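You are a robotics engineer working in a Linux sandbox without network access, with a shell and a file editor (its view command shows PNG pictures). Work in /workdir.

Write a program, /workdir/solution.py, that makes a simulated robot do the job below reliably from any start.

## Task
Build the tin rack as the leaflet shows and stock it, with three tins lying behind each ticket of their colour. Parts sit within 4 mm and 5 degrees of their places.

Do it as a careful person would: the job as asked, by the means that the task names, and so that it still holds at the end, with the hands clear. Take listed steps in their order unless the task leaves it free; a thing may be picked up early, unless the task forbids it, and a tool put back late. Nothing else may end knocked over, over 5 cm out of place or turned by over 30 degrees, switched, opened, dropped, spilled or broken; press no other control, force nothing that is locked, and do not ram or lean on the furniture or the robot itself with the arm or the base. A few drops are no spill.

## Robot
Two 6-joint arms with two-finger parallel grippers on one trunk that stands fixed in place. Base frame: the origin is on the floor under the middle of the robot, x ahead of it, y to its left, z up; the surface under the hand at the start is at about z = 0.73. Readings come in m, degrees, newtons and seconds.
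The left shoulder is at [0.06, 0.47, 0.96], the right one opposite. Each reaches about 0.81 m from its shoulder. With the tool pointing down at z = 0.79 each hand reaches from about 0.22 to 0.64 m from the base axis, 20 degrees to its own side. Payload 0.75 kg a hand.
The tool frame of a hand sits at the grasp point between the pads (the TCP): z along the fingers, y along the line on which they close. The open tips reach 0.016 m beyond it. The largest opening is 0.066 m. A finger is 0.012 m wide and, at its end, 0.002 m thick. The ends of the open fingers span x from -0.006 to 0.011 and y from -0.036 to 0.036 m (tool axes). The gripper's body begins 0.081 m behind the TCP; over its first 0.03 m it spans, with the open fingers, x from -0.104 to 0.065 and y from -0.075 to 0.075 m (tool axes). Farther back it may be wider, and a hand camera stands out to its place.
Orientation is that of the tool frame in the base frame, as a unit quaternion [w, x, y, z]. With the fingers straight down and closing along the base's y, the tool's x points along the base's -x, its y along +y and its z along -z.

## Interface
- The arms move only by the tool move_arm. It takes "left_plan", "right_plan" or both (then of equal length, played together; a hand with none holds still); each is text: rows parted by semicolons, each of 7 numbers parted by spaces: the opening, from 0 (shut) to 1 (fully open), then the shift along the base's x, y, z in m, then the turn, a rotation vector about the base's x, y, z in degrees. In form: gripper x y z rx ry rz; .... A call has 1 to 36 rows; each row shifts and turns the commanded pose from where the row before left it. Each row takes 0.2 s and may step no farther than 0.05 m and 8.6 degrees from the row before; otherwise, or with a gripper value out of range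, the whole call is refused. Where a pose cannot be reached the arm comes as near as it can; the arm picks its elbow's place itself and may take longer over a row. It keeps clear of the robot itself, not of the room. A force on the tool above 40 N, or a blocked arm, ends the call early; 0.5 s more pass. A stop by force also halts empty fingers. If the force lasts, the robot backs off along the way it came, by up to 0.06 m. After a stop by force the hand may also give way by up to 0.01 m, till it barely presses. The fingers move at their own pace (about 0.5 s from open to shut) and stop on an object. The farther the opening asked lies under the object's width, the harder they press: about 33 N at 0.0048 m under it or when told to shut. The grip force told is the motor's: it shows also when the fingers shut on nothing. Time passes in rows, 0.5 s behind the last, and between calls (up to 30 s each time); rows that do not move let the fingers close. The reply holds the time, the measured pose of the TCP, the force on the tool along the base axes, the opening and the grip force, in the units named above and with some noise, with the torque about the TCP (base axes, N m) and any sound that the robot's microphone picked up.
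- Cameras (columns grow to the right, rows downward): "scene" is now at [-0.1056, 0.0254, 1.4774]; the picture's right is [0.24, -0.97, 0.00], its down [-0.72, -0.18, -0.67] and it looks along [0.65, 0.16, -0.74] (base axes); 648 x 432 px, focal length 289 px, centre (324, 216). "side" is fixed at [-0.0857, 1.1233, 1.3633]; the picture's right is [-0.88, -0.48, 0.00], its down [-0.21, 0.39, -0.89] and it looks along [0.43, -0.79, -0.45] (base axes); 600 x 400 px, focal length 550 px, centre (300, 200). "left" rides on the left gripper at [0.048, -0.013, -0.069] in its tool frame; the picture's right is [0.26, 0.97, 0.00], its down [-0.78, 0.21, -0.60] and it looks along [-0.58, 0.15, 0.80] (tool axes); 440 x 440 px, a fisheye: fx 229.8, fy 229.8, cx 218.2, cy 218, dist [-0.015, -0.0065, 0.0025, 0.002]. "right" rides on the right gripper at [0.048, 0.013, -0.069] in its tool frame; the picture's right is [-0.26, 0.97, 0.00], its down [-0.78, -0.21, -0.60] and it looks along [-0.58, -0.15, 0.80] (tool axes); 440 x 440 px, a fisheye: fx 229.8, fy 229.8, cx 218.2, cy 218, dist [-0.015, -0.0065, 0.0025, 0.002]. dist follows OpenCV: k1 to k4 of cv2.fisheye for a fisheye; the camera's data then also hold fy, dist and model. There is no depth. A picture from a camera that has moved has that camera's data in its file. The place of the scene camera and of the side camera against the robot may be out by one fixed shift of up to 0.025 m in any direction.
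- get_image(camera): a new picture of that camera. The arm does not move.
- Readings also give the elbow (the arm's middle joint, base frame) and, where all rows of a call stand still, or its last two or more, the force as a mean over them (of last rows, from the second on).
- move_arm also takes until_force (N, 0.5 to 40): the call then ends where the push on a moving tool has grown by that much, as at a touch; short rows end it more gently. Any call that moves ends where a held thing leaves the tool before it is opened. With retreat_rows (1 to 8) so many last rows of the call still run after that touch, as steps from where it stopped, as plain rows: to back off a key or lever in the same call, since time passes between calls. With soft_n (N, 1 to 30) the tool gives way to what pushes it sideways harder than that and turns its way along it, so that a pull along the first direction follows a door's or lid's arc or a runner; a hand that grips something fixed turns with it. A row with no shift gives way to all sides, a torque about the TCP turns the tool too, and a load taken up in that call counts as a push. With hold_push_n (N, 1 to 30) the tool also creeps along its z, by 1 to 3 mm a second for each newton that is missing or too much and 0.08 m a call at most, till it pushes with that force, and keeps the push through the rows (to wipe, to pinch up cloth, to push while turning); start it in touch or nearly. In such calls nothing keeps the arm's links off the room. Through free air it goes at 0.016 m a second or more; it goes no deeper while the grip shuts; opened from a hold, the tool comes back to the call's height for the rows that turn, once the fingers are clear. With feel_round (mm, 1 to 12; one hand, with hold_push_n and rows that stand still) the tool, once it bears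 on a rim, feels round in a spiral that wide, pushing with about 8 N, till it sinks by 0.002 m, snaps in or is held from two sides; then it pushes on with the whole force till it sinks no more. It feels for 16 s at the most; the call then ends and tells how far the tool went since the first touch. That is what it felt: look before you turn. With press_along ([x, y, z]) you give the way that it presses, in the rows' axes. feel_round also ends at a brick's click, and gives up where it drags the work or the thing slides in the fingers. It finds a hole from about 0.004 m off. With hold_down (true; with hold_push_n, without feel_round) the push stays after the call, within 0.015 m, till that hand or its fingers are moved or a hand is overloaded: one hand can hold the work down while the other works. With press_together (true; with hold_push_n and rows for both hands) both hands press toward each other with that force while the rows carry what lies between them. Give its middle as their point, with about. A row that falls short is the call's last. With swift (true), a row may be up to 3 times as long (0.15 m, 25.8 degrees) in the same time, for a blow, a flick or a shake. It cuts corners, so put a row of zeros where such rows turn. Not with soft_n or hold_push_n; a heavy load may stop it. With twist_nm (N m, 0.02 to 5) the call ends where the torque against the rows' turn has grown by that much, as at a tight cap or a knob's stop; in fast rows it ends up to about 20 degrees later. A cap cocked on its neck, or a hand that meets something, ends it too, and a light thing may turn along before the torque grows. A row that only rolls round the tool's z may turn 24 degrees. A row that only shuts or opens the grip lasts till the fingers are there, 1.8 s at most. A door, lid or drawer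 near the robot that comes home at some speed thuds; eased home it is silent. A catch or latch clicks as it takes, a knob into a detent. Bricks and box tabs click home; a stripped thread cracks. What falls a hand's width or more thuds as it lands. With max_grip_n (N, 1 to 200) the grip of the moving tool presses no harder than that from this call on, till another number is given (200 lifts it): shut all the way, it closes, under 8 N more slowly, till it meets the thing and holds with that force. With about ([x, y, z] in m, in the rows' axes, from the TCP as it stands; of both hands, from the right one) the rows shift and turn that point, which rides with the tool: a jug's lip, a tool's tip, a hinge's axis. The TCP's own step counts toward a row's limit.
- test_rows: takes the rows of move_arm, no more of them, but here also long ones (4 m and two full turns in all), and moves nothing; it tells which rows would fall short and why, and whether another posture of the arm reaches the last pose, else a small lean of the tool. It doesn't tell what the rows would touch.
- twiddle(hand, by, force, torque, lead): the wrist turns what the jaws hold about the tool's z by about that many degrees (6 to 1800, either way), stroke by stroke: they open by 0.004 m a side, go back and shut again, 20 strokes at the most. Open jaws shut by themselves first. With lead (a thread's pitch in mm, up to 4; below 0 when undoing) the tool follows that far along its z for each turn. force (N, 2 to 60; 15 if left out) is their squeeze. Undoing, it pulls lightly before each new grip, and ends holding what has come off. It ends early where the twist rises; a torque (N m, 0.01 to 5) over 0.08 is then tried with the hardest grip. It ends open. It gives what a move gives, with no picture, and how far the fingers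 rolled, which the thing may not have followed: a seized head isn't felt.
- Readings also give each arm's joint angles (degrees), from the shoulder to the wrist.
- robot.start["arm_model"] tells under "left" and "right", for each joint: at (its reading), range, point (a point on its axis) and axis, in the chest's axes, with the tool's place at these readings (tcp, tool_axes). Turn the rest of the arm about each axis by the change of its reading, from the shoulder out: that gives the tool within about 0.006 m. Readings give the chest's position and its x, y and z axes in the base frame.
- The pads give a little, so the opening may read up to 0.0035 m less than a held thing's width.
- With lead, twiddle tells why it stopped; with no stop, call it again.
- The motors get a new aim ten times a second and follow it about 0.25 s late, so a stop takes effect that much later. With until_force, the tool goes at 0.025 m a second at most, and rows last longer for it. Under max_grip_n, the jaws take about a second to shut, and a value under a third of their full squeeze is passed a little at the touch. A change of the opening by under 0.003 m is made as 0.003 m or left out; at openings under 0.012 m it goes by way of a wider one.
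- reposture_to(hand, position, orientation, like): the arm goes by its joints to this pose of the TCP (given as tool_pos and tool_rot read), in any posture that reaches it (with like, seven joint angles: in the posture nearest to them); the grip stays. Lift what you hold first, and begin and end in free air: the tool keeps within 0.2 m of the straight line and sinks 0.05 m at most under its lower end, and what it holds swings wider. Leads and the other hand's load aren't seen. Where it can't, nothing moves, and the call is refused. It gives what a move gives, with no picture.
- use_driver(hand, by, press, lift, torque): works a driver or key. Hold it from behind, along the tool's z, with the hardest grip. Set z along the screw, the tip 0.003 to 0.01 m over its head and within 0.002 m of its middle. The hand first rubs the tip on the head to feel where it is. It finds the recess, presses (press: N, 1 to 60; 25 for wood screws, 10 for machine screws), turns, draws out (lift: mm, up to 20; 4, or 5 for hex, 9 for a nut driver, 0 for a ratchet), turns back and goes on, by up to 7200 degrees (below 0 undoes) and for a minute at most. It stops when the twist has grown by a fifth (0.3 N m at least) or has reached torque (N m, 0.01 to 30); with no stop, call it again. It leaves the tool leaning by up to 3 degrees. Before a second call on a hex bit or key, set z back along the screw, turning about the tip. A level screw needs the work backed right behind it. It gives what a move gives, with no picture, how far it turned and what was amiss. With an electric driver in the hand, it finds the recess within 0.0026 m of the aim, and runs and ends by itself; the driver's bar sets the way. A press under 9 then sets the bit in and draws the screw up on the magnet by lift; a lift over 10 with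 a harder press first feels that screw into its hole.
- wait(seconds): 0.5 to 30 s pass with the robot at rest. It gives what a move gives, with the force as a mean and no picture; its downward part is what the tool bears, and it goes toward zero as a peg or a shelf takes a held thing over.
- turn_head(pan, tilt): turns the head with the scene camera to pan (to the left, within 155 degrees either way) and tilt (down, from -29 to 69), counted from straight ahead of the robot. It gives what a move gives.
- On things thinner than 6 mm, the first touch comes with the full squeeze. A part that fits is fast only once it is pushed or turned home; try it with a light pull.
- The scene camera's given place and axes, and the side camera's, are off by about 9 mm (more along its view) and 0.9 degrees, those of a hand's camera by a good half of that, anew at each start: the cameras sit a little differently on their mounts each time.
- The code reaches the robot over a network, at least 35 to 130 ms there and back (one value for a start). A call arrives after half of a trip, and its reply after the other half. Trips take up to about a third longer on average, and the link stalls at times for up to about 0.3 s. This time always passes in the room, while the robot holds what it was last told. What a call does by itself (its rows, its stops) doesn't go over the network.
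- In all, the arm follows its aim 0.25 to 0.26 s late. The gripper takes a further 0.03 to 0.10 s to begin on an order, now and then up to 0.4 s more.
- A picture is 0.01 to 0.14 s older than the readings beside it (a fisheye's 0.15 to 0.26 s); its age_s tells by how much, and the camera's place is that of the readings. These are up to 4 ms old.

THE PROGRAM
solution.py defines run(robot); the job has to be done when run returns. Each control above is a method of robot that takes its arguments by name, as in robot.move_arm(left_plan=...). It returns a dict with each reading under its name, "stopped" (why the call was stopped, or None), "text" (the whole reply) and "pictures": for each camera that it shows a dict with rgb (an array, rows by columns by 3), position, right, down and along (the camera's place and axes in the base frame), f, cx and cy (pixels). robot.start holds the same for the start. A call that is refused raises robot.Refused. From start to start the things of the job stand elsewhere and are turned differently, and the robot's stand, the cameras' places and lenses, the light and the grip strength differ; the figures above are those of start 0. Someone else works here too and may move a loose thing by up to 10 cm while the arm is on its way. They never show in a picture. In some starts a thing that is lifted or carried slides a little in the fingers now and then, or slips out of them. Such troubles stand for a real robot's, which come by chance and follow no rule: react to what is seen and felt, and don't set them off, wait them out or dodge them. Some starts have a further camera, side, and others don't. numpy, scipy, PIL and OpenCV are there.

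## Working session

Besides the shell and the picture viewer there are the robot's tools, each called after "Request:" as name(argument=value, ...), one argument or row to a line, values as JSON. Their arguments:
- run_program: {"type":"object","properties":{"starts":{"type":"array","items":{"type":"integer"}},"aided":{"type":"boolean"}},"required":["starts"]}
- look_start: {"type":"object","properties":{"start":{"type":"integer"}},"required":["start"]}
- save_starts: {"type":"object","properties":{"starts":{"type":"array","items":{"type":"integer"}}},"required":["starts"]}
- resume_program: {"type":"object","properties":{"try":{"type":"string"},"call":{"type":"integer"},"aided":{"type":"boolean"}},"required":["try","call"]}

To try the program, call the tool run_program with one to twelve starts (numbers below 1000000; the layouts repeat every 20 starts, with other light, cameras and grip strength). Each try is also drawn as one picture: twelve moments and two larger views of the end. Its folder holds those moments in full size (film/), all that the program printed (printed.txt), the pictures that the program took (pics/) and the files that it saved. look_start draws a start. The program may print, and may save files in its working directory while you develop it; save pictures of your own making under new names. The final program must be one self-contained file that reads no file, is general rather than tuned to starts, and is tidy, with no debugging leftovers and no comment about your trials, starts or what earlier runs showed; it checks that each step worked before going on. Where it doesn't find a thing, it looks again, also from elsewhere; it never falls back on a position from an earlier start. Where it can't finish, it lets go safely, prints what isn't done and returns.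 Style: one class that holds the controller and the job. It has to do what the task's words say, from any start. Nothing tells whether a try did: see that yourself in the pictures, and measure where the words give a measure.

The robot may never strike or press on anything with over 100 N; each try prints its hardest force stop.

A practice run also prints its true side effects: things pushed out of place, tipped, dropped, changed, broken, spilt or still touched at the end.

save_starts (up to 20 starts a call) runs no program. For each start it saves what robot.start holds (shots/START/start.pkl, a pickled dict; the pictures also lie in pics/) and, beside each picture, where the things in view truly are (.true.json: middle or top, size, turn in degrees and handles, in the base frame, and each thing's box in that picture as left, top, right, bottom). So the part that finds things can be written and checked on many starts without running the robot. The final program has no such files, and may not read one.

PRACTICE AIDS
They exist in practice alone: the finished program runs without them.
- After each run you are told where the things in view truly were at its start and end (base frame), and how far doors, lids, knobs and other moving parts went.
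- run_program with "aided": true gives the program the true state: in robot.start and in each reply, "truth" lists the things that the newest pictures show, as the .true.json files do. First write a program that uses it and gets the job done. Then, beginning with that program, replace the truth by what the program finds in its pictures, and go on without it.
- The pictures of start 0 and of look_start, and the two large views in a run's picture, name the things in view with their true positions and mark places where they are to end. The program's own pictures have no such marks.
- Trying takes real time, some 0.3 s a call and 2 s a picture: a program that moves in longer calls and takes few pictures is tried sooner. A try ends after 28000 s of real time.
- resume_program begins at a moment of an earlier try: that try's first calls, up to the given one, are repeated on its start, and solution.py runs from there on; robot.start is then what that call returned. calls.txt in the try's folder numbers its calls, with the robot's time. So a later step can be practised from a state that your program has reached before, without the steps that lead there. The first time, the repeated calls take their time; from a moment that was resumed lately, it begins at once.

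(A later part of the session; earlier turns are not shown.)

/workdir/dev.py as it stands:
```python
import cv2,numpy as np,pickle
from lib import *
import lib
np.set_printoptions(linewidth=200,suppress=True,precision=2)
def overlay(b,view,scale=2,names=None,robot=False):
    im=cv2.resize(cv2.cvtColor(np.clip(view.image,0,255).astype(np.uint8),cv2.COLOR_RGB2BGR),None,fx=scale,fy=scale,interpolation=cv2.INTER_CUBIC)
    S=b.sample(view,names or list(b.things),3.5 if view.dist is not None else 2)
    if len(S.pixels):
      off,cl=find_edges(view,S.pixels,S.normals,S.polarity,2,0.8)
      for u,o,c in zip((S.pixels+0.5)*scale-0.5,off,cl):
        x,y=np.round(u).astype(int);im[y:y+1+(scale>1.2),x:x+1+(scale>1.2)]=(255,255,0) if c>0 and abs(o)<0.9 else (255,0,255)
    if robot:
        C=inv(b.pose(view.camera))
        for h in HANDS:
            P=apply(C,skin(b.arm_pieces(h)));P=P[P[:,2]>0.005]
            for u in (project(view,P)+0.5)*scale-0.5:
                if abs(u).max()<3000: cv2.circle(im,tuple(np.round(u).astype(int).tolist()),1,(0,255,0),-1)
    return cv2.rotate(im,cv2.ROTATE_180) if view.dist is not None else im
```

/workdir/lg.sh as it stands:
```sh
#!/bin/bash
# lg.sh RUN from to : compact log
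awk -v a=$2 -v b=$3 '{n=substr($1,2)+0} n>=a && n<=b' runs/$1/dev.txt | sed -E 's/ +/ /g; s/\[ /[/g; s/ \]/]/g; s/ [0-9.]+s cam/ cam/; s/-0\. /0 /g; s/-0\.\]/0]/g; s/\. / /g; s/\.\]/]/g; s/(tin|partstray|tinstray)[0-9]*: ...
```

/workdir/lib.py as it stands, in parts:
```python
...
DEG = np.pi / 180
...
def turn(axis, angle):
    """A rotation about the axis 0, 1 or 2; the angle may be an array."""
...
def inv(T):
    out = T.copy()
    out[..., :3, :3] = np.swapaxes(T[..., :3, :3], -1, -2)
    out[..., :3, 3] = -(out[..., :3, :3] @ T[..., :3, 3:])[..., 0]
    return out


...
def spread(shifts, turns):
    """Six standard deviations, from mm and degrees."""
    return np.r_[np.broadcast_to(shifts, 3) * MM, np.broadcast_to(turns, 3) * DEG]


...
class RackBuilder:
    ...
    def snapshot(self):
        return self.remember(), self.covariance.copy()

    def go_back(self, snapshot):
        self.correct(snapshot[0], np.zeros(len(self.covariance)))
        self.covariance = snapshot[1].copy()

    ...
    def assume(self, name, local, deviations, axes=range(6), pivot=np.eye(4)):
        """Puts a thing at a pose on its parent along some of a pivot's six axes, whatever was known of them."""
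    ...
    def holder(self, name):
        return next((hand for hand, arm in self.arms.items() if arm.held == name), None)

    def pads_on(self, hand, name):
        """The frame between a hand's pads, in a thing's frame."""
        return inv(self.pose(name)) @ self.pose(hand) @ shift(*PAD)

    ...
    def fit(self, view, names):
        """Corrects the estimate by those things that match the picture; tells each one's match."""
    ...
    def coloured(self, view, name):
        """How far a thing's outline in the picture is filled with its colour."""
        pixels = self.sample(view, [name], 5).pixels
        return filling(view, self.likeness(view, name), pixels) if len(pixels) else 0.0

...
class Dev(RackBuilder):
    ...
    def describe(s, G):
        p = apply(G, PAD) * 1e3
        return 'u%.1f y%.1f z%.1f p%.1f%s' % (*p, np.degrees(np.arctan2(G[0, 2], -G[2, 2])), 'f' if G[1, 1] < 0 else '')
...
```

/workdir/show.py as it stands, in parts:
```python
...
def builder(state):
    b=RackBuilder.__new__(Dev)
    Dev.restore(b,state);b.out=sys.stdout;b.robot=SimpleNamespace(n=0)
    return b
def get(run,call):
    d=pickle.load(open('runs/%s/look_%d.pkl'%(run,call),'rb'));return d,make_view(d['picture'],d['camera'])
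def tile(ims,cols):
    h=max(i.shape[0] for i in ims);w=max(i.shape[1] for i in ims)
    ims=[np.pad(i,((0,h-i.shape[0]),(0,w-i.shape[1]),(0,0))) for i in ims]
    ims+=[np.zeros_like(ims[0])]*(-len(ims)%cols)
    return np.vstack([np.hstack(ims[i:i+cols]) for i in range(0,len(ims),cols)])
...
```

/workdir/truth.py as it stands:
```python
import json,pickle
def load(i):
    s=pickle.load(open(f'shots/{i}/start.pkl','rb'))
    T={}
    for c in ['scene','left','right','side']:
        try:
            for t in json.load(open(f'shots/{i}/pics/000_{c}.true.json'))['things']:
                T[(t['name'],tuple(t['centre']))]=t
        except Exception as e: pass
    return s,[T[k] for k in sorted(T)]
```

View /workdir/runs/013_start107/film.png

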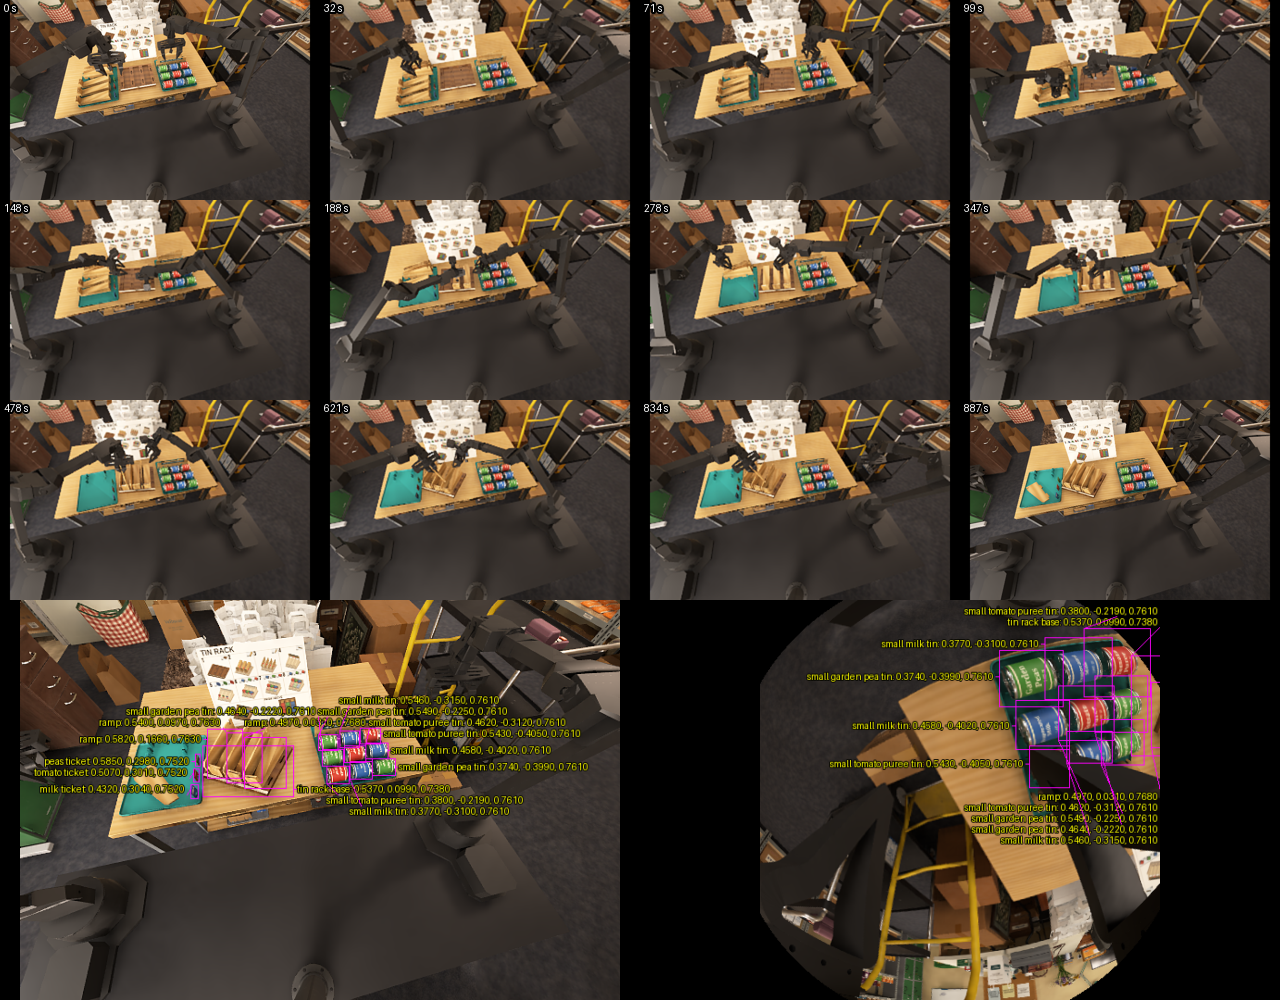

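```bash
cd /workdir && ./lg.sh 013_start107 131 146 200; echo ...; ./lg.sh 013_start107 223 262 230
```

```text
[131 272] look left cam [-0.5 -0.8 0.1][0.1 0 0] base:163/0.93 ramp4:159/0.93 ramp 4[0.2 0 -0.1][-0.2 -0.1 0] base[0.1 0.1 0][0 0 0] off [-0.2 -0.5 0.4][0.1 0 -0.1]
[131 272] DONE ramp 4 [0 0 0][0 0 0] 78s
[131 272] TAKE left divider 8 u-5.0 y0.0 z47.7 p15.0 roll 0
[132 278] l move [635 303 855] err [0.5 0.2 -0.7] [0.1 -0.2 -0.2] F [-6.4 1.2 -0.2] gap 22.4 
[133 278] look left cam [-0.8 0 0.5][-0.1 -0.2 -0.2] divider8:56/0.98 divider 8[0 0 0][-0.1 0 0] 
[134 281] l move [635 296 802] err [-0.5 0.3 -0.2] [-0.2 0 0] F [1.8 -0.4 2.5] gap 22.4 
[135 282] took gap 5.1 force 33 u-5.3 y0.0 z46.7 p15.1
[136 287] l touch [600 300 803] err [2.9 2.8 1.6] [0.2 -0.4 0.3] F [15 -1.8 -3.3] gap 5.1 
[137 289] l touch [601 300 803] err [0.4 -0.1 -0.1] [0 -0.1 -0.1] F [5.8 -1.1 -1.4] gap 5.1 
[139 291] l move [601 307 857] err [0.3 0.2 -0.1] [0.2 0.3 0.1] F [-1.1 0.1 -4] gap 15.0 
[140 294] l move [459 370 878] err [0.3 -0.2 0.4] [0 0 0.1] F [7.2 -1.4 -1.6] gap 65.8 
[141 294] look left cam [-0.2 0.4 0.3][-0.1 -0.2 0.1] divider10:31/0.42 
[142 299] l move [422 302 878] err [-0.5 0.5 0.7] [0 0 -0.1] F [2.9 -0.4 -2.4] gap 65.8 
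[143 299] look left cam [-0.7 -0.6 -0.1][-0.1 -0.1 0] base:49/0.86 
[143 299] TAKE right header 21 u20.0 y0.0 z38.5 p-15.0f roll 0
[144 304] r move [639 -350 836] err [-0.3 -0.8 -1.1] [0 0 -0.1] F [-14.9 -0.7 0.8] gap 22.2 
[145 304] look right cam [-0.7 -0.4 -1.1][-0.2 0 0] header21:66/0.85 header 21[0 0.1 -0.1][0 0 0] base[0.3 0.3 0][0 0 0] 
[146 306] r move [639 -342 782] err [-1.1 -0.5 -2.1] [0 0.5 -0.1] F [-2.5 -1.1 2.5] gap 22.2 
...
[223 439] look left cam [0.1 0 -0.1][0.1 0 0] base:33/0.79 divider22:51/0.76 divider 22[0 0 0.1][0.1 0 0.1] off [-0.5 -0.5 -0.5][0.1 0.1 -0.1]
[223 439] DONE divider 22 [0 0 0][0 0 0] 41s
[223 439] MARK bring divider 10 to y=-121
[223 439] TAKE left divider 10 u-45.0 y0.0 z39.9 p30.0f roll 10
[225 451] l move [672 360 847] err [2 0.5 4] [-0.1 -0.5 0.2] F [3.1 0.2 2.4] gap 22.0 
[226 451] look left cam [-0.6 0.8 0.9][-0.2 -0.1 0.1] divider10:70/0.99 divider 10[-0.2 0.1 0][0 0 0] 
[227 453] l move [674 348 789] err [0.3 1.1 -1] [-0.2 0.4 0] F [-11.7 0.4 2] gap 22.0 
[228 454] took gap 6.2 force 33 u-45.3 y0.0 z38.3 p30.1f
[230 456] l touch [672 348 825] err [-3 1.5 -8.2] [0.5 1.2 0.1] F [8.6 -0.2 -2.4] gap 5.1 FAILED 
[231 456] look left cam [-0.6 0 -0.3][0.1 0.1 -0.2] divider10:48/0.94 divider 10[-1 -1.1 -1.2][-2.1 1.5 0.3] 
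[232 462] l move [432 -13 958] err [-1.7 -0.3 9.1] [-0.6 -0.4 0] F [0 0.4 -0.2] gap 5.1 
[233 462] look left cam [0.6 -0.6 -1][0.1 0 0.1] base:107/0.83 divider10:48/0.08 
[234 466] l move [379 16 943] err [0.5 0.2 -1.7] [-0.1 -0.1 0] F [10.4 -10.4 -0.1] gap 5.1 
[235 466] look left cam [0.4 -0.2 0][0 -0.1 0.1] base:80/0.82 divider10:49/0.12 
[236 469] l move [381 -9 954] err [0.4 0.2 -1.4] [-0.2 0.1 0.2] F [9 -11.6 1] gap 5.1 
[237 469] look left cam [0.3 0 -0.2][0 0.1 0] base:67/0.78 divider10:48/0.15 
[238 472] l move [359 82 965] err [0.1 -1.1 -0.3] [0.1 0 -0.2] F [8.4 -10.2 0.4] gap 5.1 
[239 472] look left cam [-0.1 0.2 -0.1][0 -0.1 0] base:78/0.87 divider10:49/0.18 
[240 475] l move [405 62 956] err [-1.1 0.1 -1.4] [0.1 0.2 0.2] F [-8.8 8.1 -2.5] gap 5.1 
[241 475] look left cam [-0.2 0.4 -0.2][0 0 0] base:90/0.63 divider10:48/0.06 
[242 478] l move [423 64 958] err [-0.1 0.3 -1.4] [0.1 0.2 0.1] F [-6.4 7.5 -1.6] gap 5.1 
[243 478] look left cam [-0.3 -0.2 -0.7][0 -0.1 0] base:158/0.76 divider8:26/0.38 divider10:53/0.08 
[244 481] l move [388 8 956] err [-0.2 0.4 -0.9] [0.2 0.3 0.2] F [7.8 -8.4 0.3] gap 5.1 
[245 481] look left cam [0.2 0.1 -0.6][0.1 0 0] base:136/0.85 divider10:49/0.16 
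[246 484] l move [395 -71 939] err [-1 -0.4 -0.6] [-0.2 0.4 0.3] F [-6.4 7.4 0.3] gap 5.1 
[247 484] look left cam [0.2 0.2 -0.7][0.3 -0.1 0] base:87/0.77 divider10:51/0.20 
[248 488] l move [369 65 951] err [-14.6 -15.6 1.7] [-1.8 0.6 -2] F [4.4 -15.7 0.3] gap 5.7 
[249 488] look left cam [0 0.1 0][0 0 0] base:114/0.08 divider10:48/0.04 
[250 494] l move [439 106 953] err [-1.3 -1.1 0.5] [-0.3 0.2 -0.2] F [6.2 -6.8 0.2] gap 5.1 
[251 494] look left cam [0 -0.1 0][0 0 0] base:112/0.12 ramp2:46/0.20 ramp3:54/0.20 ramp4:30/0.23 divider9:35/0.11 divider22:76/0.01 divider10:54/0.19 
[251 494] MARK search base
[252 500] r move [515 -48 934] err [1.2 1.1 5.1] [0.4 -0.6 0.3] F [13.2 10 0.6] gap 65.6 
[253 500] look right cam [0.3 0.1 -0.3][0.1 0 0.1] 
[253 500] best fit -37.4 [544.8 91.1 730][0 0 -33]
[254 517] r move [551 -101 910] err [-0.6 -1.5 -0.3] [-0.3 0.4 0] F [4.4 3.6 -2.3] gap 65.6 
[255 517] look right cam [0 0 0][0 0 0] 
[255 517] best fit 40.7 [543.9 90.8 730][0 0 -32.8]
[256 536] r move [476 -9 872] err [-0.1 -1.2 0.4] [-0.2 0 0.1] F [8 8.5 -2.7] gap 65.6 
[257 536] look right cam [0 0 0][0 0 0] 
[257 536] best fit -31.1 [544.3 91 730][0 0 -32.8]
[258 552] r move [532 -1 890] err [0.1 0.4 0] [0 0.1 -0.2] F [-13 -11.3 -1.1] gap 65.6 
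[259 552] look right cam [0 0 0][0 0 0] 
[259 552] best fit -73.7 [547.6 98 730][0 0 -33.2]
[260 571] r move [547 -151 928] err [-1.7 -2.2 -0.6] [-0.4 0.3 -0.2] F [0.7 1.3 -2.8] gap 65.6 
[261 571] look right cam [0.6 0.6 -0.4][0.3 -0.2 0.1] 
[261 571] best fit -80.6 [475.6 -30.7 730][0 0 -32.3]
[262 588] r move [577 -204 910] err [0 -0.2 -0.6] [-0.2 -0.1 0] F [11.7 5.1 0.1] gap 65.6 
```

```bash
cd /workdir && cat showm.py; sed -n 228,246p runs/013_start107/calls.txt | cut -c1-200; ls runs/013_start107/film
```

```text
"""showm.py scale RUN:call[b|r|g|n] ... : overlays from several runs; n = replay with the present code"""
from show import *
scale=float(sys.argv[1]);ims=[]
for a in sys.argv[2:]:
    run,c=a.split(':');d,v=get(run,int(c.rstrip('brgn')));b=builder(d['before' if c[-1] in 'bn' else 'after'])
    if c[-1]=='n': RackBuilder.study(b,v,d['single']);print(a,{n:v.matches[n] for n in d['single']})
    if c[-1]=='r':
        im=cv2.resize(cv2.cvtColor(d['picture']['rgb'],cv2.COLOR_RGB2BGR),None,fx=scale,fy=scale,interpolation=cv2.INTER_CUBIC)
        if v.dist is not None: im=cv2.rotate(im,cv2.ROTATE_180)
    else: im=overlay(b,v,scale,robot=c[-1]=='g')
    im=np.ascontiguousarray(im);cv2.putText(im,a[4:]+' '+d['camera'][0],(3,18),0,0.6,(255,255,255),2);ims.append(im)
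cv2.imwrite('v/s.png',tile(ims,max(1,min(len(ims),int(1800/ims[0].shape[1])))))
228 453.9 s move_arm
229 455.7 s move_arm
230 456.5 s reposture_to
231 456.6 s get_image
232 461.9 s move_arm
233 462.0 s get_image
234 465.9 s move_arm
235 465.9 s get_image
236 468.6 s move_arm
237 468.6 s get_image
238 471.6 s move_arm
239 471.7 s get_image
240 474.6 s move_arm
241 474.6 s get_image
242 477.8 s move_arm
243 477.9 s get_image
244 480.9 s move_arm
245 480.9 s get_image
246 484.1 s move_arm
00_0s.png
01_32s.png
02_71s.png
03_99s.png
04_148s.png
05_188s.png
06_278s.png
07_347s.png
08_478s.png
09_621s.png
10_834s.png
11_887s.png
```

```bash
cd /workdir && export OMP_NUM_THREADS=1 OPENBLAS_NUM_THREADS=1 && python showm.py 1.3 013_start107:226 013_start107:231 013_start107:233 013_start107:239 013_start107:247 013_start107:249
```

```text
(no output)
```

View /workdir/v/s.png

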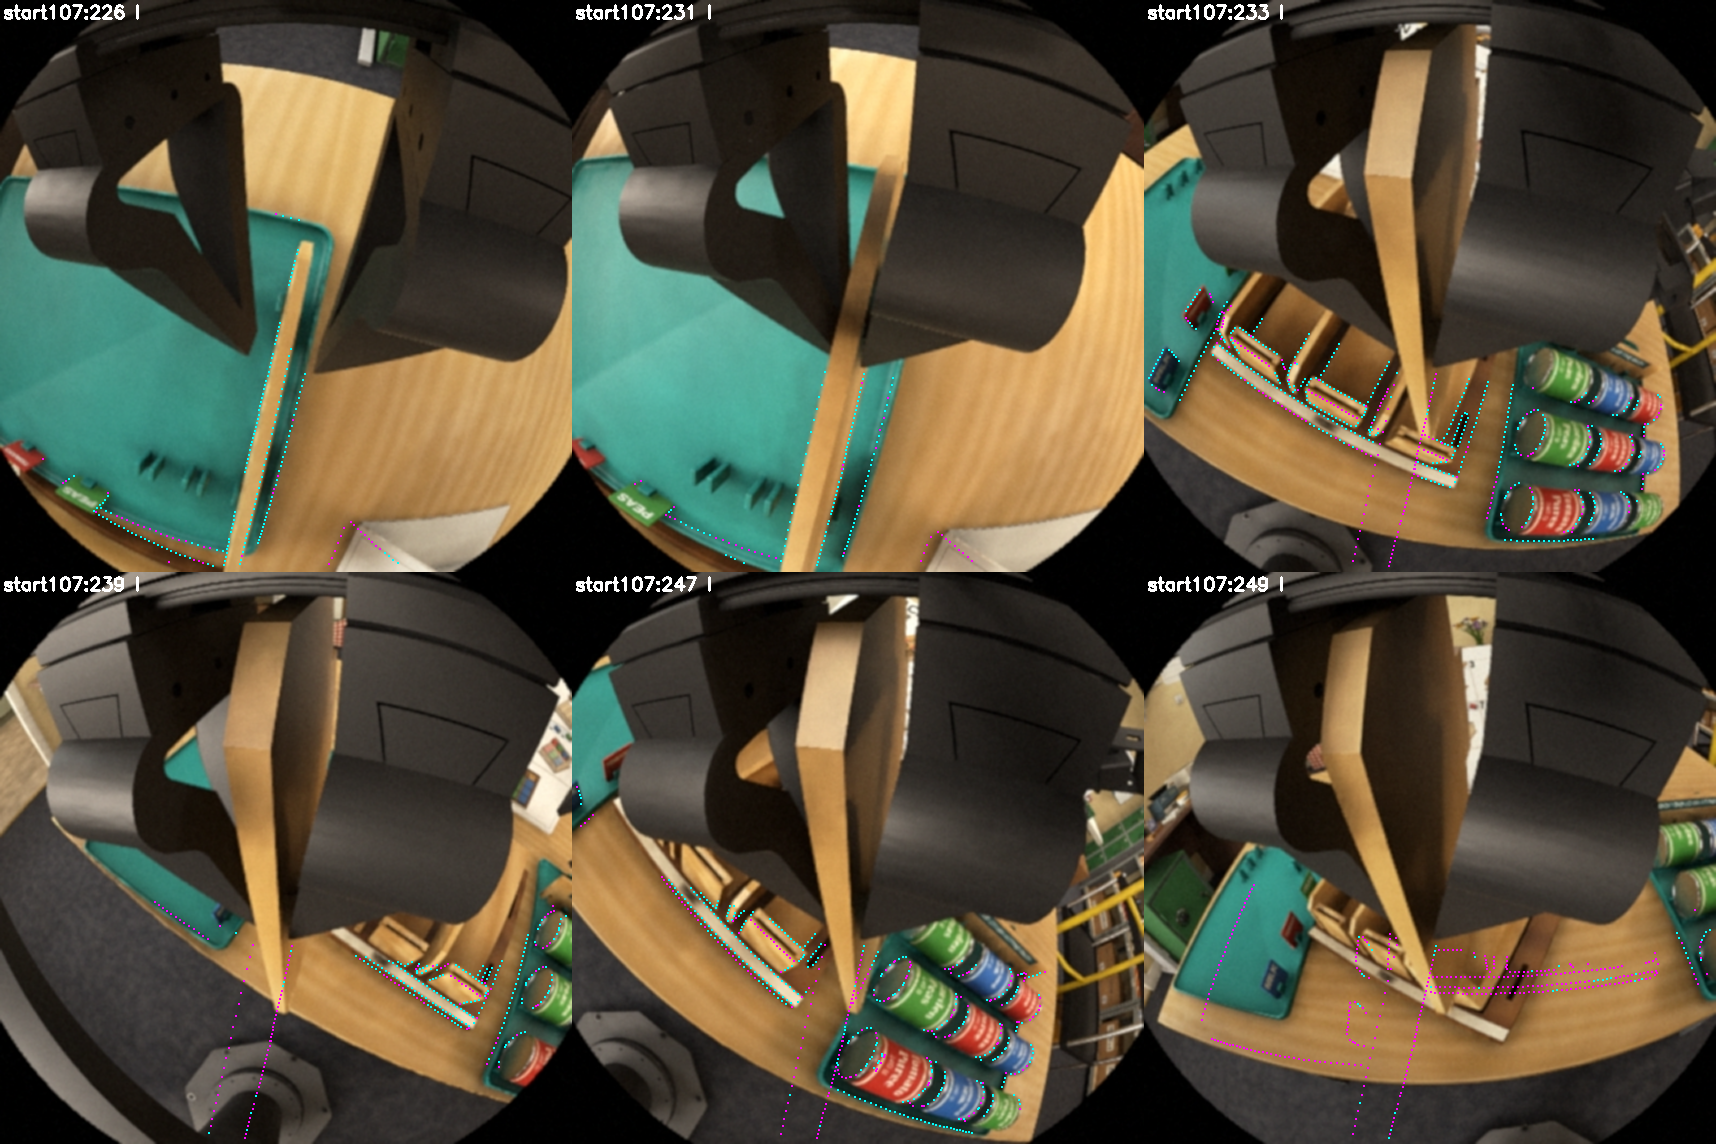

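```bash
cd /workdir && export OMP_NUM_THREADS=1 OPENBLAS_NUM_THREADS=1 && ./lg.sh 013_start76 56 94 200 | grep -v " move " ; echo; grep -n -E "STAND|TAKE|MISSED|FOUND|LOST|CHECK|FAILED|TEXT" runs/013_start67/dev.txt | cut -c1-200 | sed -n 5,30p; echo;  grep -n -E "STAND|TAKE|MISSED|FOUND|LOST|CHECK|FAILED|TEXT" runs/013_start87/dev.txt | cut -c1-170 | sed -n 5,18p; ls runs/013_start76/look_* | sort -t_ -k3 -n | tail -8
```

```text
[57 119] look right cam [0 0.1 0][0 0 0] base:340/0.94 ramp2:114/0.83 ramp 2[1.6 -1 0.1][0.2 -0.2 0] base[-1.5 1.2 0][0 0 0] off [0.2 -0.3 0.4][0.3 0.1 0]
[58 119] look left cam [-0.1 -0.1 0][0 0 -0.1] base:209/0.88 ramp2:86/0.97 ramp 2[-0.1 -0.1 0.2][0.1 0 0] off [0.1 -0.3 0.7][0.4 0.1 0]
[58 119] DONE ramp 2 [0 0 0][0 0 0] 30s
[58 119] MARK bring ramp 3 to y=-81
[58 119] TAKE left ramp 3 u12.5 y0.0 z28.3 p30.0 roll 0
[60 126] look left cam [0 -0.2 -1.3][-0.1 0 0] base:45/0.76 ramp3:84/0.75 ramp 3[-3.7 -20.5 0][0 0 -0.1] 
[60 126] MISSED gap 62.4 force 0 
[60 126] MARK search ramp 3
[62 132] look left cam [-0.3 0.2 0.6][0 -0.1 -0.1] base:105/0.85 ramp4:116/0.20 divider10:37/0.35 
[62 132] best fit 42.7 [439 417.5 735.6][0.4 0 -90.1]
[64 156] look left cam [1 -0.9 0.1][0.1 -0.2 0.1] ramp4:112/0.18 divider8:39/0.49 base:58/0.72 
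[64 156] best fit 45.6 [441.4 416.3 735.3][0.5 -0.6 -90.1]
[64 156] FOUND ramp 3 moved [-0.3 12.6 1.3][-0.3 -0.1 -0.1] at [439.4 417.3 735.6][0.1 -0.5 -90.3]
[64 156] TAKE left ramp 3 u12.5 y0.0 z28.3 p30.0f roll 0
[66 179] look left cam [-0.7 -0.7 0.1][0 -0.1 -0.1] divider8:27/0.07 base:56/0.84 ramp3:159/0.81 ramp 3[-0.1 0.3 -0.4][-0.2 0.5 0.2] 
[68 183] took gap 49.6 force 34 u12.7 y0.0 z26.7 p30.2f
[69 184] l touch [439 412 799] err [0.1 -0.1 -0.3] [0 -0.1 0.1] F [6.7 1.1 -6.3] gap 49.6 
[70 184] look left cam [0.1 0 -0.2][0 0 0] ramp3:126/0.90 ramp 3[0.1 0 -0.8][0 0 0.1] 
[70 184] PLACE left ramp 3 u12.5 y0.1 z27.5 p30.2f
[74 202] look left cam [0.6 -0.1 -0.6][0.1 0.2 -0.1] base:126/0.95 ramp3:119/0.74 ramp 3[0.5 -0.1 -0.6][-0.1 0 0] off [1 -1.1 41.3][0 0.1 -0.1]
[77 209] look right cam [-0.4 0.3 0.3][-0.1 0.1 0.2] base:166/0.96 ramp3:135/0.90 ramp 3[-0.6 0 0.4][0 0.2 0] off [0.3 -0.9 23][0.1 0.1 -0.1]
[78 209] look left cam [-0.2 0 -0.4][0 0 0] base:149/0.96 ramp3:125/0.89 ramp 3[0.2 0 0.3][0 0 0] off [0.3 -0.7 22.8][0.2 0.1 -0.1]
[79 212] l touch [518 26 776] err [1.4 -1.5 2.9] [-0.3 -0.4 0] F [-5.7 8.2 2.7] gap 49.6 off [-0.6 0.7 8.1][0.3 0.2 0.1]
[80 213] l touch [519 25 769] err [2.6 -2.2 7.6] [-0.6 -1 -0.1] F [3.3 -5.3 5.7] gap 49.6 off [0.8 -0.3 0.8][-0.1 -0.4 0]
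[81 215] l touch [518 25 769] err [-0.2 0.3 0.1] [0.2 0 -0.1] F [-2.3 2.6 -0.4] gap 49.6 
[84 218] look right cam [0 -0.1 0][0 0 0] base:138/0.99 ramp3:123/0.89 ramp 3[-0.4 0.4 -0.2][0.1 0.6 -0.2] off [0.3 0.1 0.6][0 0.2 -0.2]
[85 218] look left cam [0.1 -0.2 0.2][0 0 0] base:224/0.97 ramp3:159/0.83 ramp 3[0.1 -0.1 0][0.1 0 0] off [0.5 0 0.6][0.1 0.2 -0.2]
[85 218] DONE ramp 3 [0 0 0][0 0 0] 99s
[85 218] MARK search ramp 4
[87 225] look left cam [-0.6 -0.3 0][0 -0.1 0.1] base:115/0.87 
[87 225] best fit 51.6 [540.1 396.6 734.3][0.6 0.1 -89.7]
[89 248] look left cam [-0.4 -0.5 0.2][0 0 0] base:52/0.85 
[89 248] best fit 44.1 [539.8 396.6 734.4][0 -0.1 -90.1]
[89 248] FOUND ramp 4 moved [22.9 -19.7 0][0.4 0 0.6] at [540.1 396.6 734.3][0.4 0.1 -89.8]
[89 248] MARK bring ramp 4 to y=0
[89 248] NOT DONE ramp 4 [54.4 287.6 1][0.5 0.1 -94] 0s
[89 248] GAVE UP no hand can bring the ramp to its place
[90 248] look left cam [0.2 0.1 0.1][0 0 0] ramp4:165/0.32 base:52/0.58 
[91 248] look right cam [0.1 0.1 -0.1][0 0 0] base:167/0.97 
[92 248] look scene cam [0.3 -0.2 0.3][0 0 0] base:142/0.91 
[94 276] MARK end

93:[90 188] TAKE left ramp 4 u12.5 y0.0 z28.3 p15.0f roll 5
103:[99 208] TAKE right ramp 4 u38.5 y0.0 z26.0 p-60.0 roll 0
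113:[109 228] TAKE left ramp 4 u12.5 y0.0 z28.3 p15.0f roll 0
134:[130 271] TAKE left divider 8 u-5.0 y0.0 z47.7 p15.0 roll 0
146:[142 297] TAKE right header 21 u20.0 y0.0 z38.5 p-15.0 roll 0
159:[154 325] TAKE left divider 8 u15.0 y0.0 z51.6 p15.0 roll 0
181:[173 357] TAKE left divider 9 u15.0 y0.0 z51.6 p30.0f roll 0
204:[194 399] TAKE right divider 22 u15.0 y0.0 z51.6 p-0.0f roll 10
209:[200 410] r touch [ 654 -329  833] err [ -6.    4.2 -14.9] [-0.2  1.8  0.4] F [-13.8  -2.   -3.2] gap 5.4 FAILED 
213:[203 420] TEXT stopped in row 5 (right hand): the force on the tool passed its limit at 40 N (the readings are from after the stop); the commanded pose is now the measured one []
214:[204 420] r move [ 636 -309  847] err [ 106.4 -179.8    1.9] [ -1.2   0.8 -78. ] F [ 3.1  0.6 -1.2] gap 5.1 FAILED off [ 138.8 -154.1   42.1][ -0.9  -1.5 -78.2]
227:[215 448] TAKE left divider 22 u-25.0 y0.0 z43.8 p60.0f roll 0
237:[225 470] TAKE right divider 22 u35.0 y0.0 z55.6 p15.0 roll 0
258:[247 517] TAKE right divider 22 u15.0 y0.0 z51.6 p15.0 roll 0
261:[249 520] MISSED gap 21.9 force 0 
276:[258 629] FOUND divider 22 moved [ -2.3 -13.1  -3.3][54.1 -4.5  5.8] at [ 523.3 -129.6  752.7][56.4 -0.3 -1. ]
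277:[258 629] TAKE right divider 22 u55.0 y0.0 z70.5 p15.0 roll -10
302:[280 696] TAKE left divider 10 u-45.0 y0.0 z39.9 p30.0f roll 5
303:[282 703] l move [679 361 844] err [6.4 2.  2.2] [-0.1 -0.5  0.3] F [ 8.7  0.5 -1.3] gap 22.1 FAILED 
304:[282 703] MISSED gap 22.1 force 0 
305:[282 703] TAKE left divider 10 u-45.0 y0.0 z39.9 p30.0f roll 10
308:[284 705] MISSED gap 22.1 force 0 
316:[288 744] FOUND divider 10 moved [-19.6  13.2   0.4][-0.2  0.1  0.2] at [673.6 294.5 743.8][ -0.2  -0.3 -90.8]
317:[288 744] TAKE left divider 10 u-45.0 y0.0 z39.9 p30.0f roll 10
322:[294 783] l touch [669 347 827] err [-4.3  1.3 -8.8] [0.4 1.7 0.5] F [-8.3 -0.3 -3.1] gap 5.1 FAILED 
345:[316 834] TAKE right header 21 u80.0 y0.0 z38.5 p-45.0 roll 0

96:[94 197] TAKE left ramp 4 u12.5 y0.0 z28.3 p15.0f roll 5
105:[102 214] TAKE right ramp 4 u38.5 y0.0 z26.0 p-60.0 roll 0
115:[112 237] TAKE left ramp 4 u12.5 y0.0 z28.3 p15.0f roll 0
137:[134 282] TAKE left divider 8 u-5.0 y0.0 z47.7 p15.0 roll 0
149:[146 308] TAKE right header 21 u20.0 y0.0 z38.5 p-15.0 roll 0
162:[158 336] TAKE left divider 8 u15.0 y0.0 z51.6 p15.0 roll 0
184:[177 367] TAKE left divider 9 u-5.0 y0.0 z58.7 p45.0f roll 0
207:[198 411] TAKE right divider 22 u15.0 y0.0 z51.6 p-0.0f roll 10
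212:[204 421] r touch [ 653 -330  823] err [ -6.7   2.4 -25.4] [-0.4  2.4  0.2] F [-2.5  0.2 -0.6] gap 5.3 FAILED 
231:[222 459] TAKE left divider 22 u-25.0 y0.0 z43.8 p60.0f roll 0
241:[232 481] TAKE right divider 22 u35.0 y0.0 z55.6 p15.0 roll 0
264:[254 526] TAKE left divider 10 u15.0 y0.0 z51.6 p30.0f roll 10
287:[275 570] TAKE right header 21 u80.0 y0.0 z38.5 p-45.0 roll 0
310:[295 605] TAKE left ticket 5 u0.0 y0.0 z30.0 p30.0f roll 0
runs/013_start76/look_78.pkl
runs/013_start76/look_84.pkl
runs/013_start76/look_85.pkl
runs/013_start76/look_87.pkl
runs/013_start76/look_89.pkl
runs/013_start76/look_90.pkl
runs/013_start76/look_91.pkl
runs/013_start76/look_92.pkl
```

```bash
cd /workdir && for d in runs/0*; do [ -f $d/dev.txt ] && grep -E "FOUND|LOST" $d/dev.txt | sed -E "s#^#${d#runs/} #; s/ +/ /g" | cut -c1-130; done | awk '{k=$1} c[k]++<4' | head -90
```

```text
011_start0 [310 603] FOUND tin 14 moved [-0.1 1.7 0.1][-0. -0.4 -0.1] at [ 350.8 -300.6 760.9][ 0.2 -0.4 -92. ]
011_start10 [315 623] LOST tin 16
011_start10 [377 869] NOT FOUND tin 16 moved [ -39.5 -51.5 -110.9][ 12.6 18.9 -19.8] at [ 406.4 -228.3 763.8][ -0.5 3.1 -89.2]
011_start11 [206 419] FOUND ticket 5 moved [ 1. -0.4 -1.1][0.8 0.8 1.8] at [354.4 326.8 733.1][0.8 0.9 2. ]
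011_start11 [485 977] FOUND tin 19 moved [ 0.4 0.1 -1.2][ 0.1 0.6 -0.6] at [ 511.5 -173.8 759.2][ -0.4 0.6 -92.3]
011_start13 [236 512] FOUND ticket 5 moved [-0.1 -0.2 -0.6][-0.9 -0.6 -0.2] at [309. 225.6 733.5][-0.8 -0.6 -0.9]
011_start13 [420 873] FOUND tin 12 moved [ 0.4 -0.4 0.6][ 0.4 1.3 -0.8] at [ 305.9 -203.8 761.5][ -0.9 1.2 -92.2]
011_start13 [664 1575] NOT FOUND tin 14 moved [12.2 -0.7 -2.7][-1.8 0.2 -1.9] at [ 311.6 -384. 758.3][ -1.6 -1.4 -93.9]
011_start3 [29 69] LOST ramp 3
011_start3 [34 95] FOUND ramp 3 moved [ -2.9 1.5 -31.7][ 0.1 -0.1 0.1] at [389.9 371.8 734.3][ 0.5 -0.5 -90. ]
011_start35 [57 251] FOUND ramp 4 moved [-234.4 1.2 0.1][-0. -0.1 -0.3] at [356.7 366.2 734.3][ 0. -0. -90.1]
011_start35 [86 698] FOUND divider 9 moved [ 27.6 -169.2 -25. ][-58.8 6.4 165.4] at [715.4 180.7 719.2][-33.5 -27. 81.7]
011_start35 [166 1779] NOT FOUND divider 10 moved [-346. -915.9 -8.6][ 18.8 -19.2 88.5] at [ 377.2 -566.7 735.6][24.2 -0.3 -0.2]
011_start35 [213 2064] FOUND divider 8 moved [-41. -0. -0.6][ 0.3 -0.3 0.1] at [610. 349.1 744.2][ 0.6 -0.1 -90.1]
011_start36 [522 1118] FOUND tin 19 moved [-0.2 -0.1 -0.9][ 0.4 0.7 -0.4] at [ 529.1 -213.4 759.9][ -0.4 0.8 -90.1]
011_start36 [573 1264] FOUND ticket 7 moved [84. 6. 33.6][-128.4 -11.1 125.6] at [490.1 101.1 811.1][-66.9 -74.8 70.9]
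011_start4 [175 392] FOUND header 21 moved [-0.1 -0.5 0.4][0.1 0.3 0.1] at [ 574. -255.2 734.9][ -0.2 0.5 -90.6]
011_start4 [384 820] LOST tin 19
011_start4 [389 835] FOUND tin 19 moved [ -9.1 -67.9 -102.1][ 0.5 -0.6 -1. ] at [ 504.7 -249. 760.7][ 2.4 -3.1 -90.8]
011_start4 [521 1202] NOT FOUND tin 13 moved [-0.4 -0.1 -0.1][ 0.6 -4.3 0.5] at [ 336.9 -252. 761. ][ 3.9 -2.9 -90.3]
012_start47 [184 403] FOUND divider 10 moved [-1.2 1.2 -0.8][-0.5 0.2 -0.5] at [713.3 293.4 743. ][ -0.5 -0.2 -91.1]
012_start47 [194 479] FOUND divider 10 moved [ 1.5 -0.2 0.4][-0.2 -0.1 -0.3] at [715.4 293.2 743.1][ -0.5 -0.4 -91.4]
012_start47 [204 556] FOUND divider 10 moved [ 0.1 -0.2 0.6][ 0.1 -0. 0. ] at [716. 293. 743.4][ -0.4 -0.1 -91.3]
012_start47 [214 629] FOUND divider 10 moved [ 1.4 -0.7 0.5][-0. -0.4 -0.3] at [717.8 292.3 743.7][ -0.2 -0.3 -91.7]
012_start48 [50 128] FOUND ramp 2 moved [ 69.8 -12.1 0.4][ 0.2 -0.4 -1.6] at [376.4 355.1 734.4][ 0.4 -0.1 -91.4]
012_start48 [277 612] LOST tin 12
012_start48 [283 632] FOUND tin 12 moved [ 0.5 -2.1 -39.3][ 0.1 12.5 -0.6] at [ 298.6 -187.3 760.3][ -2.2 1.6 -87.8]
012_start48 [358 791] LOST tin 16
012_start49 [48 115] FOUND ramp 2 moved [ 56.8 -16.7 0. ][-0.1 -0.3 -0.8] at [410.3 400.2 734.2][ 0.2 -0.3 -90.8]
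012_start58 [69 171] FOUND ramp 4 moved [-0.3 -0.6 0.6][ 0.1 -0.3 -0. ] at [441.6 353.8 735. ][ 0.5 -0.3 -89. ]
013_start107 [295 850] NOT FOUND base moved [ 4.9 97. 0.3][ 0.1 -0. -24.2] at [543.9 90.6 730. ][ -0. -0. -32.8]
013_start60 [320 655] FOUND tin 13 moved [ 0.4 30.2 0. ][-0.4 0.2 -0.5] at [ 352.8 -178. 761.2][ -0.4 -0.3 -92.1]
013_start63 [31 71] LOST ramp 3
013_start63 [36 99] FOUND ramp 3 moved [ -43.5 15.9 -102.4][ 1.8 4.4 -11.2] at [401.4 365.4 734.1][ 0.2 -0. -89.5]
013_start67 [258 629] FOUND divider 22 moved [ -2.3 -13.1 -3.3][54.1 -4.5 5.8] at [ 523.3 -129.6 752.7][56.4 -0.3 -1. ]
013_start67 [288 744] FOUND divider 10 moved [-19.6 13.2 0.4][-0.2 0.1 0.2] at [673.6 294.5 743.8][ -0.2 -0.3 -90.8]
013_start71 [50 112] LOST ramp 2
013_start71 [55 141] FOUND ramp 2 moved [ -6.8 4.8 -90.7][ 2.3 -2.7 15.9] at [358. 460.5 733.9][ 0.1 0. -89.7]
013_start72 [267 521] LOST tin 12
013_start72 [273 539] FOUND tin 12 moved [ -42. -41.5 -116.8][ 0.5 -2.2 1.4] at [342.8 -71.3 760.5][ 2.2 -1.7 -87. ]
013_start72 [320 637] LOST tin 17
013_start72 [325 650] FOUND tin 17 moved [ -0.5 -2.2 -40.2][-0.6 0.9 0.2] at [ 438. -260.5 760.3][ -0.2 -0.2 -86.9]
013_start76 [64 156] FOUND ramp 3 moved [-0.3 12.6 1.3][-0.3 -0.1 -0.1] at [439.4 417.3 735.6][ 0.1 -0.5 -90.3]
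013_start76 [89 248] FOUND ramp 4 moved [ 22.9 -19.7 -0. ][ 0.4 -0. 0.6] at [540.1 396.6 734.3][ 0.4 0.1 -89.8]
```

```bash
cd /workdir && export OMP_NUM_THREADS=1 OPENBLAS_NUM_THREADS=1 && python showm.py 1.3 013_start76:60 013_start76:62 013_start76:87r 013_start76:89 013_start107:253 013_start107:255
```

```text
(no output)
```

View /workdir/v/s.png

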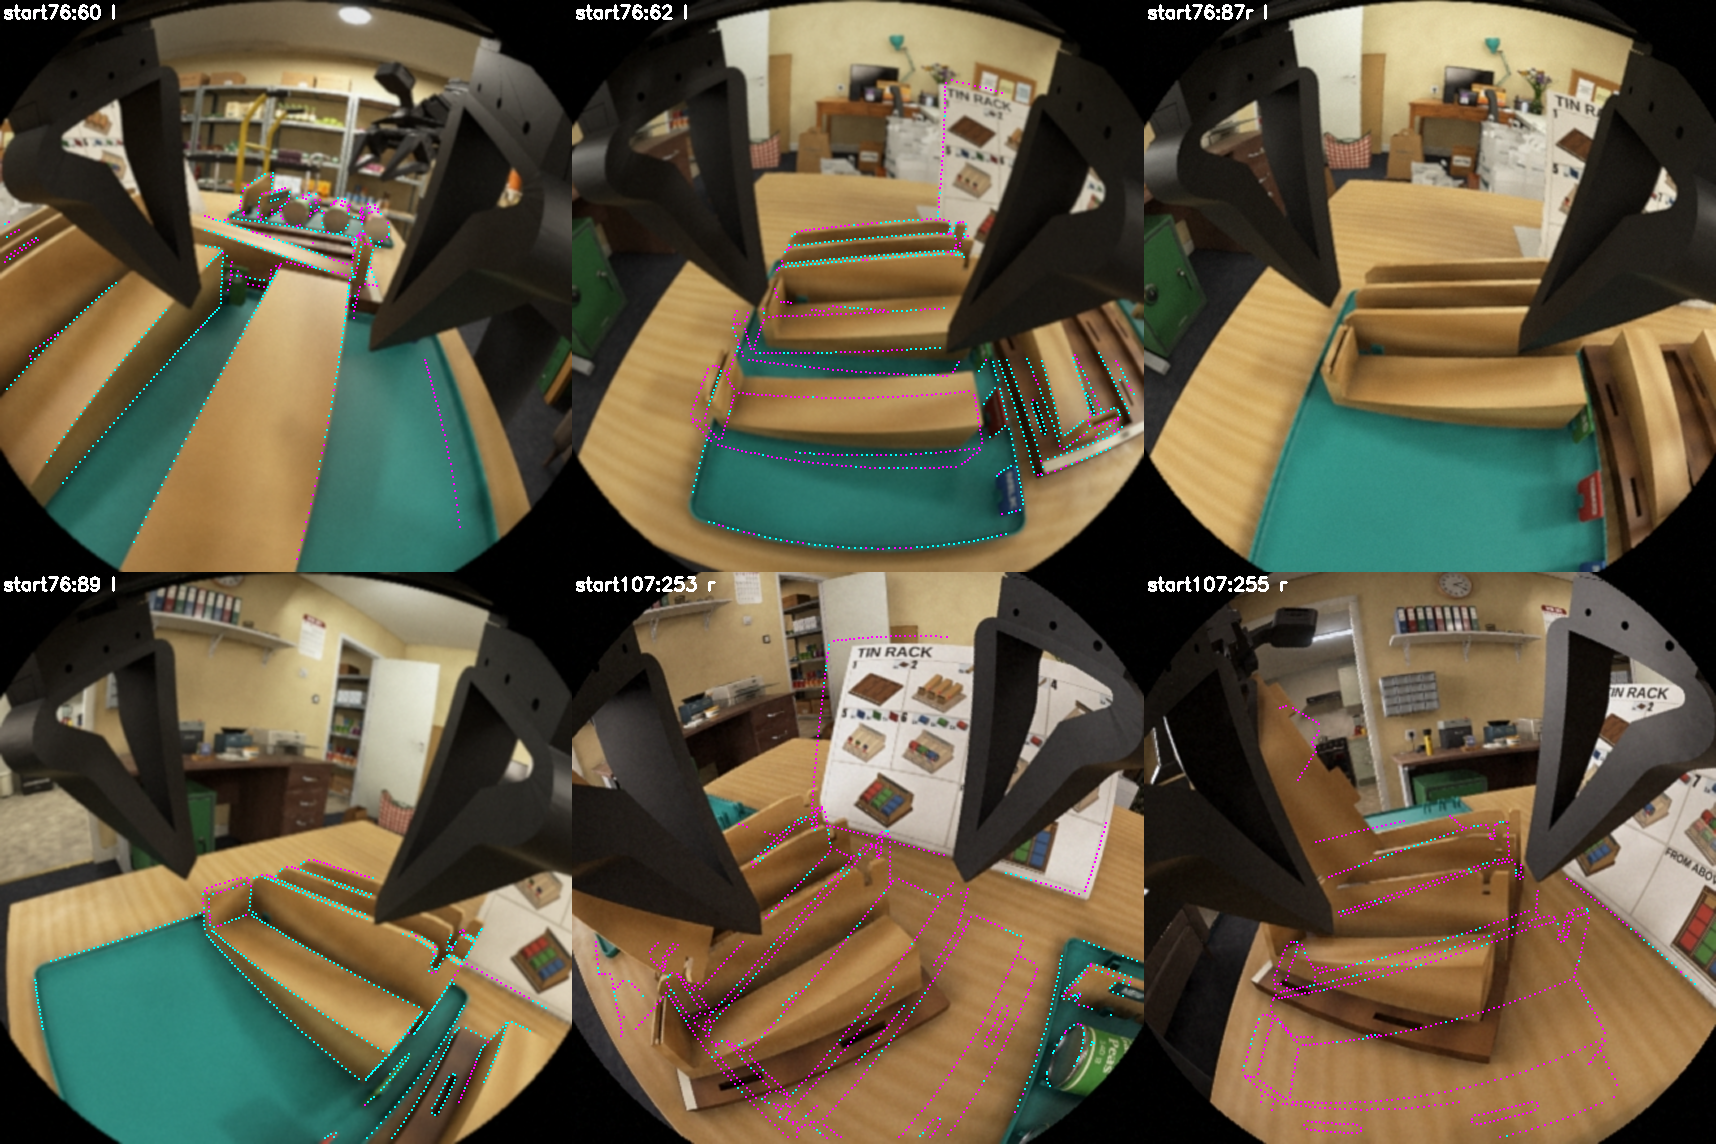

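```bash
cd /workdir && export OMP_NUM_THREADS=1 OPENBLAS_NUM_THREADS=1 && cat show.py | head -40; cat > t_piv.py <<'E'
from show import *
import time
ims=[]
for a in sys.argv[1:]:
    run,c,name=a.split(':');name=name.replace('_',' ');d,v=get(run,int(c));b=builder(d['after']);hand=b.holder(name)
    pads=b.pads_on(hand,name);before=b.snapshot();res=[];t=time.time()
    for ang in range(-120,121,10):
        b.assume(name,b.frames[name].local@pads@turn(1,ang*DEG)@inv(pads),spread((4,0,4),(0,5,0)),(0,2,4),pads)
        m=b.fit(v,[name])[name];res.append((m[0]*(m[1]*b.coloured(v,name)-0.45),ang,m,b.snapshot(),b.describe(inv(b.frames[name].local))));b.go_back(before)
    res.sort(key=lambda r:-r[0]);print(a,d['camera'],'%.0fs'%(time.time()-t),b.describe(inv(b.frames[name].local)))
    for r in res[:5]: print('   %.1f'%r[0],r[1],r[2][0],'%.2f'%r[2][1],r[4])
    b.go_back(res[0][3]);ims.append(overlay(b,v,1.3))
cv2.imwrite('v/s.png',tile(ims,3))
E
python t_piv.py 013_start107:{233,239,247,253,255,257}:divider_10; for d in runs/01[23]_*; do grep -E "PLACE|TAKE" $d/dev.txt | awk -v d=$d '{k=$3" "$4" "$5" "$6} k==p && $3=="PLACE"{print d,$1,k} {p=k}'; done
```

```text
"""show.py RUN out.png scale call...  : overlays of looks (suffix b = state before)"""
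import sys,glob
from dev import *
from truth import load
def builder(state):
    b=RackBuilder.__new__(Dev)
    Dev.restore(b,state);b.out=sys.stdout;b.robot=SimpleNamespace(n=0)
    return b
def get(run,call):
    d=pickle.load(open('runs/%s/look_%d.pkl'%(run,call),'rb'));return d,make_view(d['picture'],d['camera'])
def tile(ims,cols):
    h=max(i.shape[0] for i in ims);w=max(i.shape[1] for i in ims)
    ims=[np.pad(i,((0,h-i.shape[0]),(0,w-i.shape[1]),(0,0))) for i in ims]
    ims+=[np.zeros_like(ims[0])]*(-len(ims)%cols)
    return np.vstack([np.hstack(ims[i:i+cols]) for i in range(0,len(ims),cols)])
if __name__=='__main__':
    run,scale=sys.argv[1],float(sys.argv[2]);ims=[]
    for c in sys.argv[3:]:
        raw=c.endswith('r');rob=c.endswith('g')
        d,v=get(run,int(c.rstrip('brg')));b=builder(d['before' if c.endswith('b') else 'after'])
        if raw:
            im=cv2.resize(cv2.cvtColor(d['picture']['rgb'],cv2.COLOR_RGB2BGR),None,fx=scale,fy=scale,interpolation=cv2.INTER_CUBIC)
            if v.dist is not None: im=cv2.rotate(im,cv2.ROTATE_180)
        else: im=overlay(b,v,scale,robot=rob)
        im=np.ascontiguousarray(im);cv2.putText(im,c+' '+d['camera'][0],(3,18),0,0.6,(255,255,255),2);ims.append(im)
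    cv2.imwrite('v/s.png',tile(ims,max(1,min(len(ims),int(1800/ims[0].shape[1])))))
013_start107:233:divider_10 left camera 5s u-45.3 y-0.0 z38.1 p31.7f
   21.5 -70 59 0.81 u-45.6 y-0.2 z45.9 p100.3f
   19.4 -60 57 0.79 u-47.4 y-0.2 z45.2 p99.8f
   16.7 -40 54 0.76 u-53.3 y-0.0 z44.1 p99.3f
   15.3 -50 57 0.72 u-49.8 y-0.1 z44.4 p99.4f
   -4.0 -80 60 0.38 u-51.2 y0.2 z27.4 p108.3f
013_start107:239:divider_10 left camera 5s u-45.3 y-0.0 z38.0 p31.7f
   13.3 -70 57 0.68 u-45.2 y-0.1 z46.3 p100.9f
   13.3 -50 57 0.68 u-49.7 y-0.1 z44.5 p98.6f
   12.8 -60 56 0.68 u-47.5 y-0.2 z45.1 p99.1f
   -0.0 -90 0 0.00 u-45.3 y-0.0 z38.0 p121.6f
   -4.0 -100 20 0.25 u-45.3 y-0.0 z38.0 p131.6f
013_start107:247:divider_10 left camera 5s u-45.2 y-0.0 z37.9 p31.7f
   15.3 -70 57 0.72 u-46.1 y-0.3 z45.4 p99.6f
   12.9 -60 58 0.67 u-47.5 y-0.2 z45.0 p99.2f
   -0.7 80 42 0.50 u-43.5 y-0.6 z43.0 p-58.1f
   -3.5 100 44 0.41 u-44.2 y-0.5 z44.3 p-67.4f
   -4.0 90 41 0.41 u-44.4 y-0.5 z44.7 p-63.9f
013_start107:253:divider_10 right camera 3s u-45.2 y-0.0 z37.9 p31.7f
   9.7 -60 34 0.74 u-31.7 y-0.1 z49.5 p99.7f
   5.8 -80 36 0.61 u-35.0 y-0.3 z46.6 p101.0f
   5.8 -70 36 0.61 u-35.2 y-0.2 z47.1 p100.7f
   -0.0 -120 0 0.00 u-45.2 y-0.0 z37.9 p151.7f
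   -0.0 -110 0 0.00 u-45.2 y-0.0 z37.9 p141.6f
013_start107:255:divider_10 right camera 4s u-45.2 y-0.0 z37.9 p31.7f
   7.8 -70 45 0.62 u-31.5 y-0.4 z47.3 p100.2f
   7.8 -60 45 0.62 u-31.7 y-0.4 z47.7 p100.1f
   5.7 -80 45 0.58 u-31.5 y-0.4 z46.9 p100.3f
   -0.0 110 0 0.00 u-45.2 y-0.0 z37.9 p-78.3f
   -0.0 120 0 0.00 u-45.2 y-0.0 z37.9 p-88.3f
013_start107:257:divider_10 right camera 3s u-45.2 y-0.0 z37.9 p31.7f
   22.6 -80 61 0.82 u-29.7 y-0.4 z46.6 p100.4f
   22.0 -60 60 0.82 u-30.6 y-0.4 z49.2 p99.4f
   20.4 -70 59 0.80 u-30.1 y-0.4 z47.8 p99.9f
   0.0 -20 31 0.45 u-56.2 y-0.1 z39.7 p53.8f
   -0.0 20 0 0.00 u-45.2 y-0.0 z37.9 p11.7f
runs/013_start67 [204 PLACE right divider 22
```

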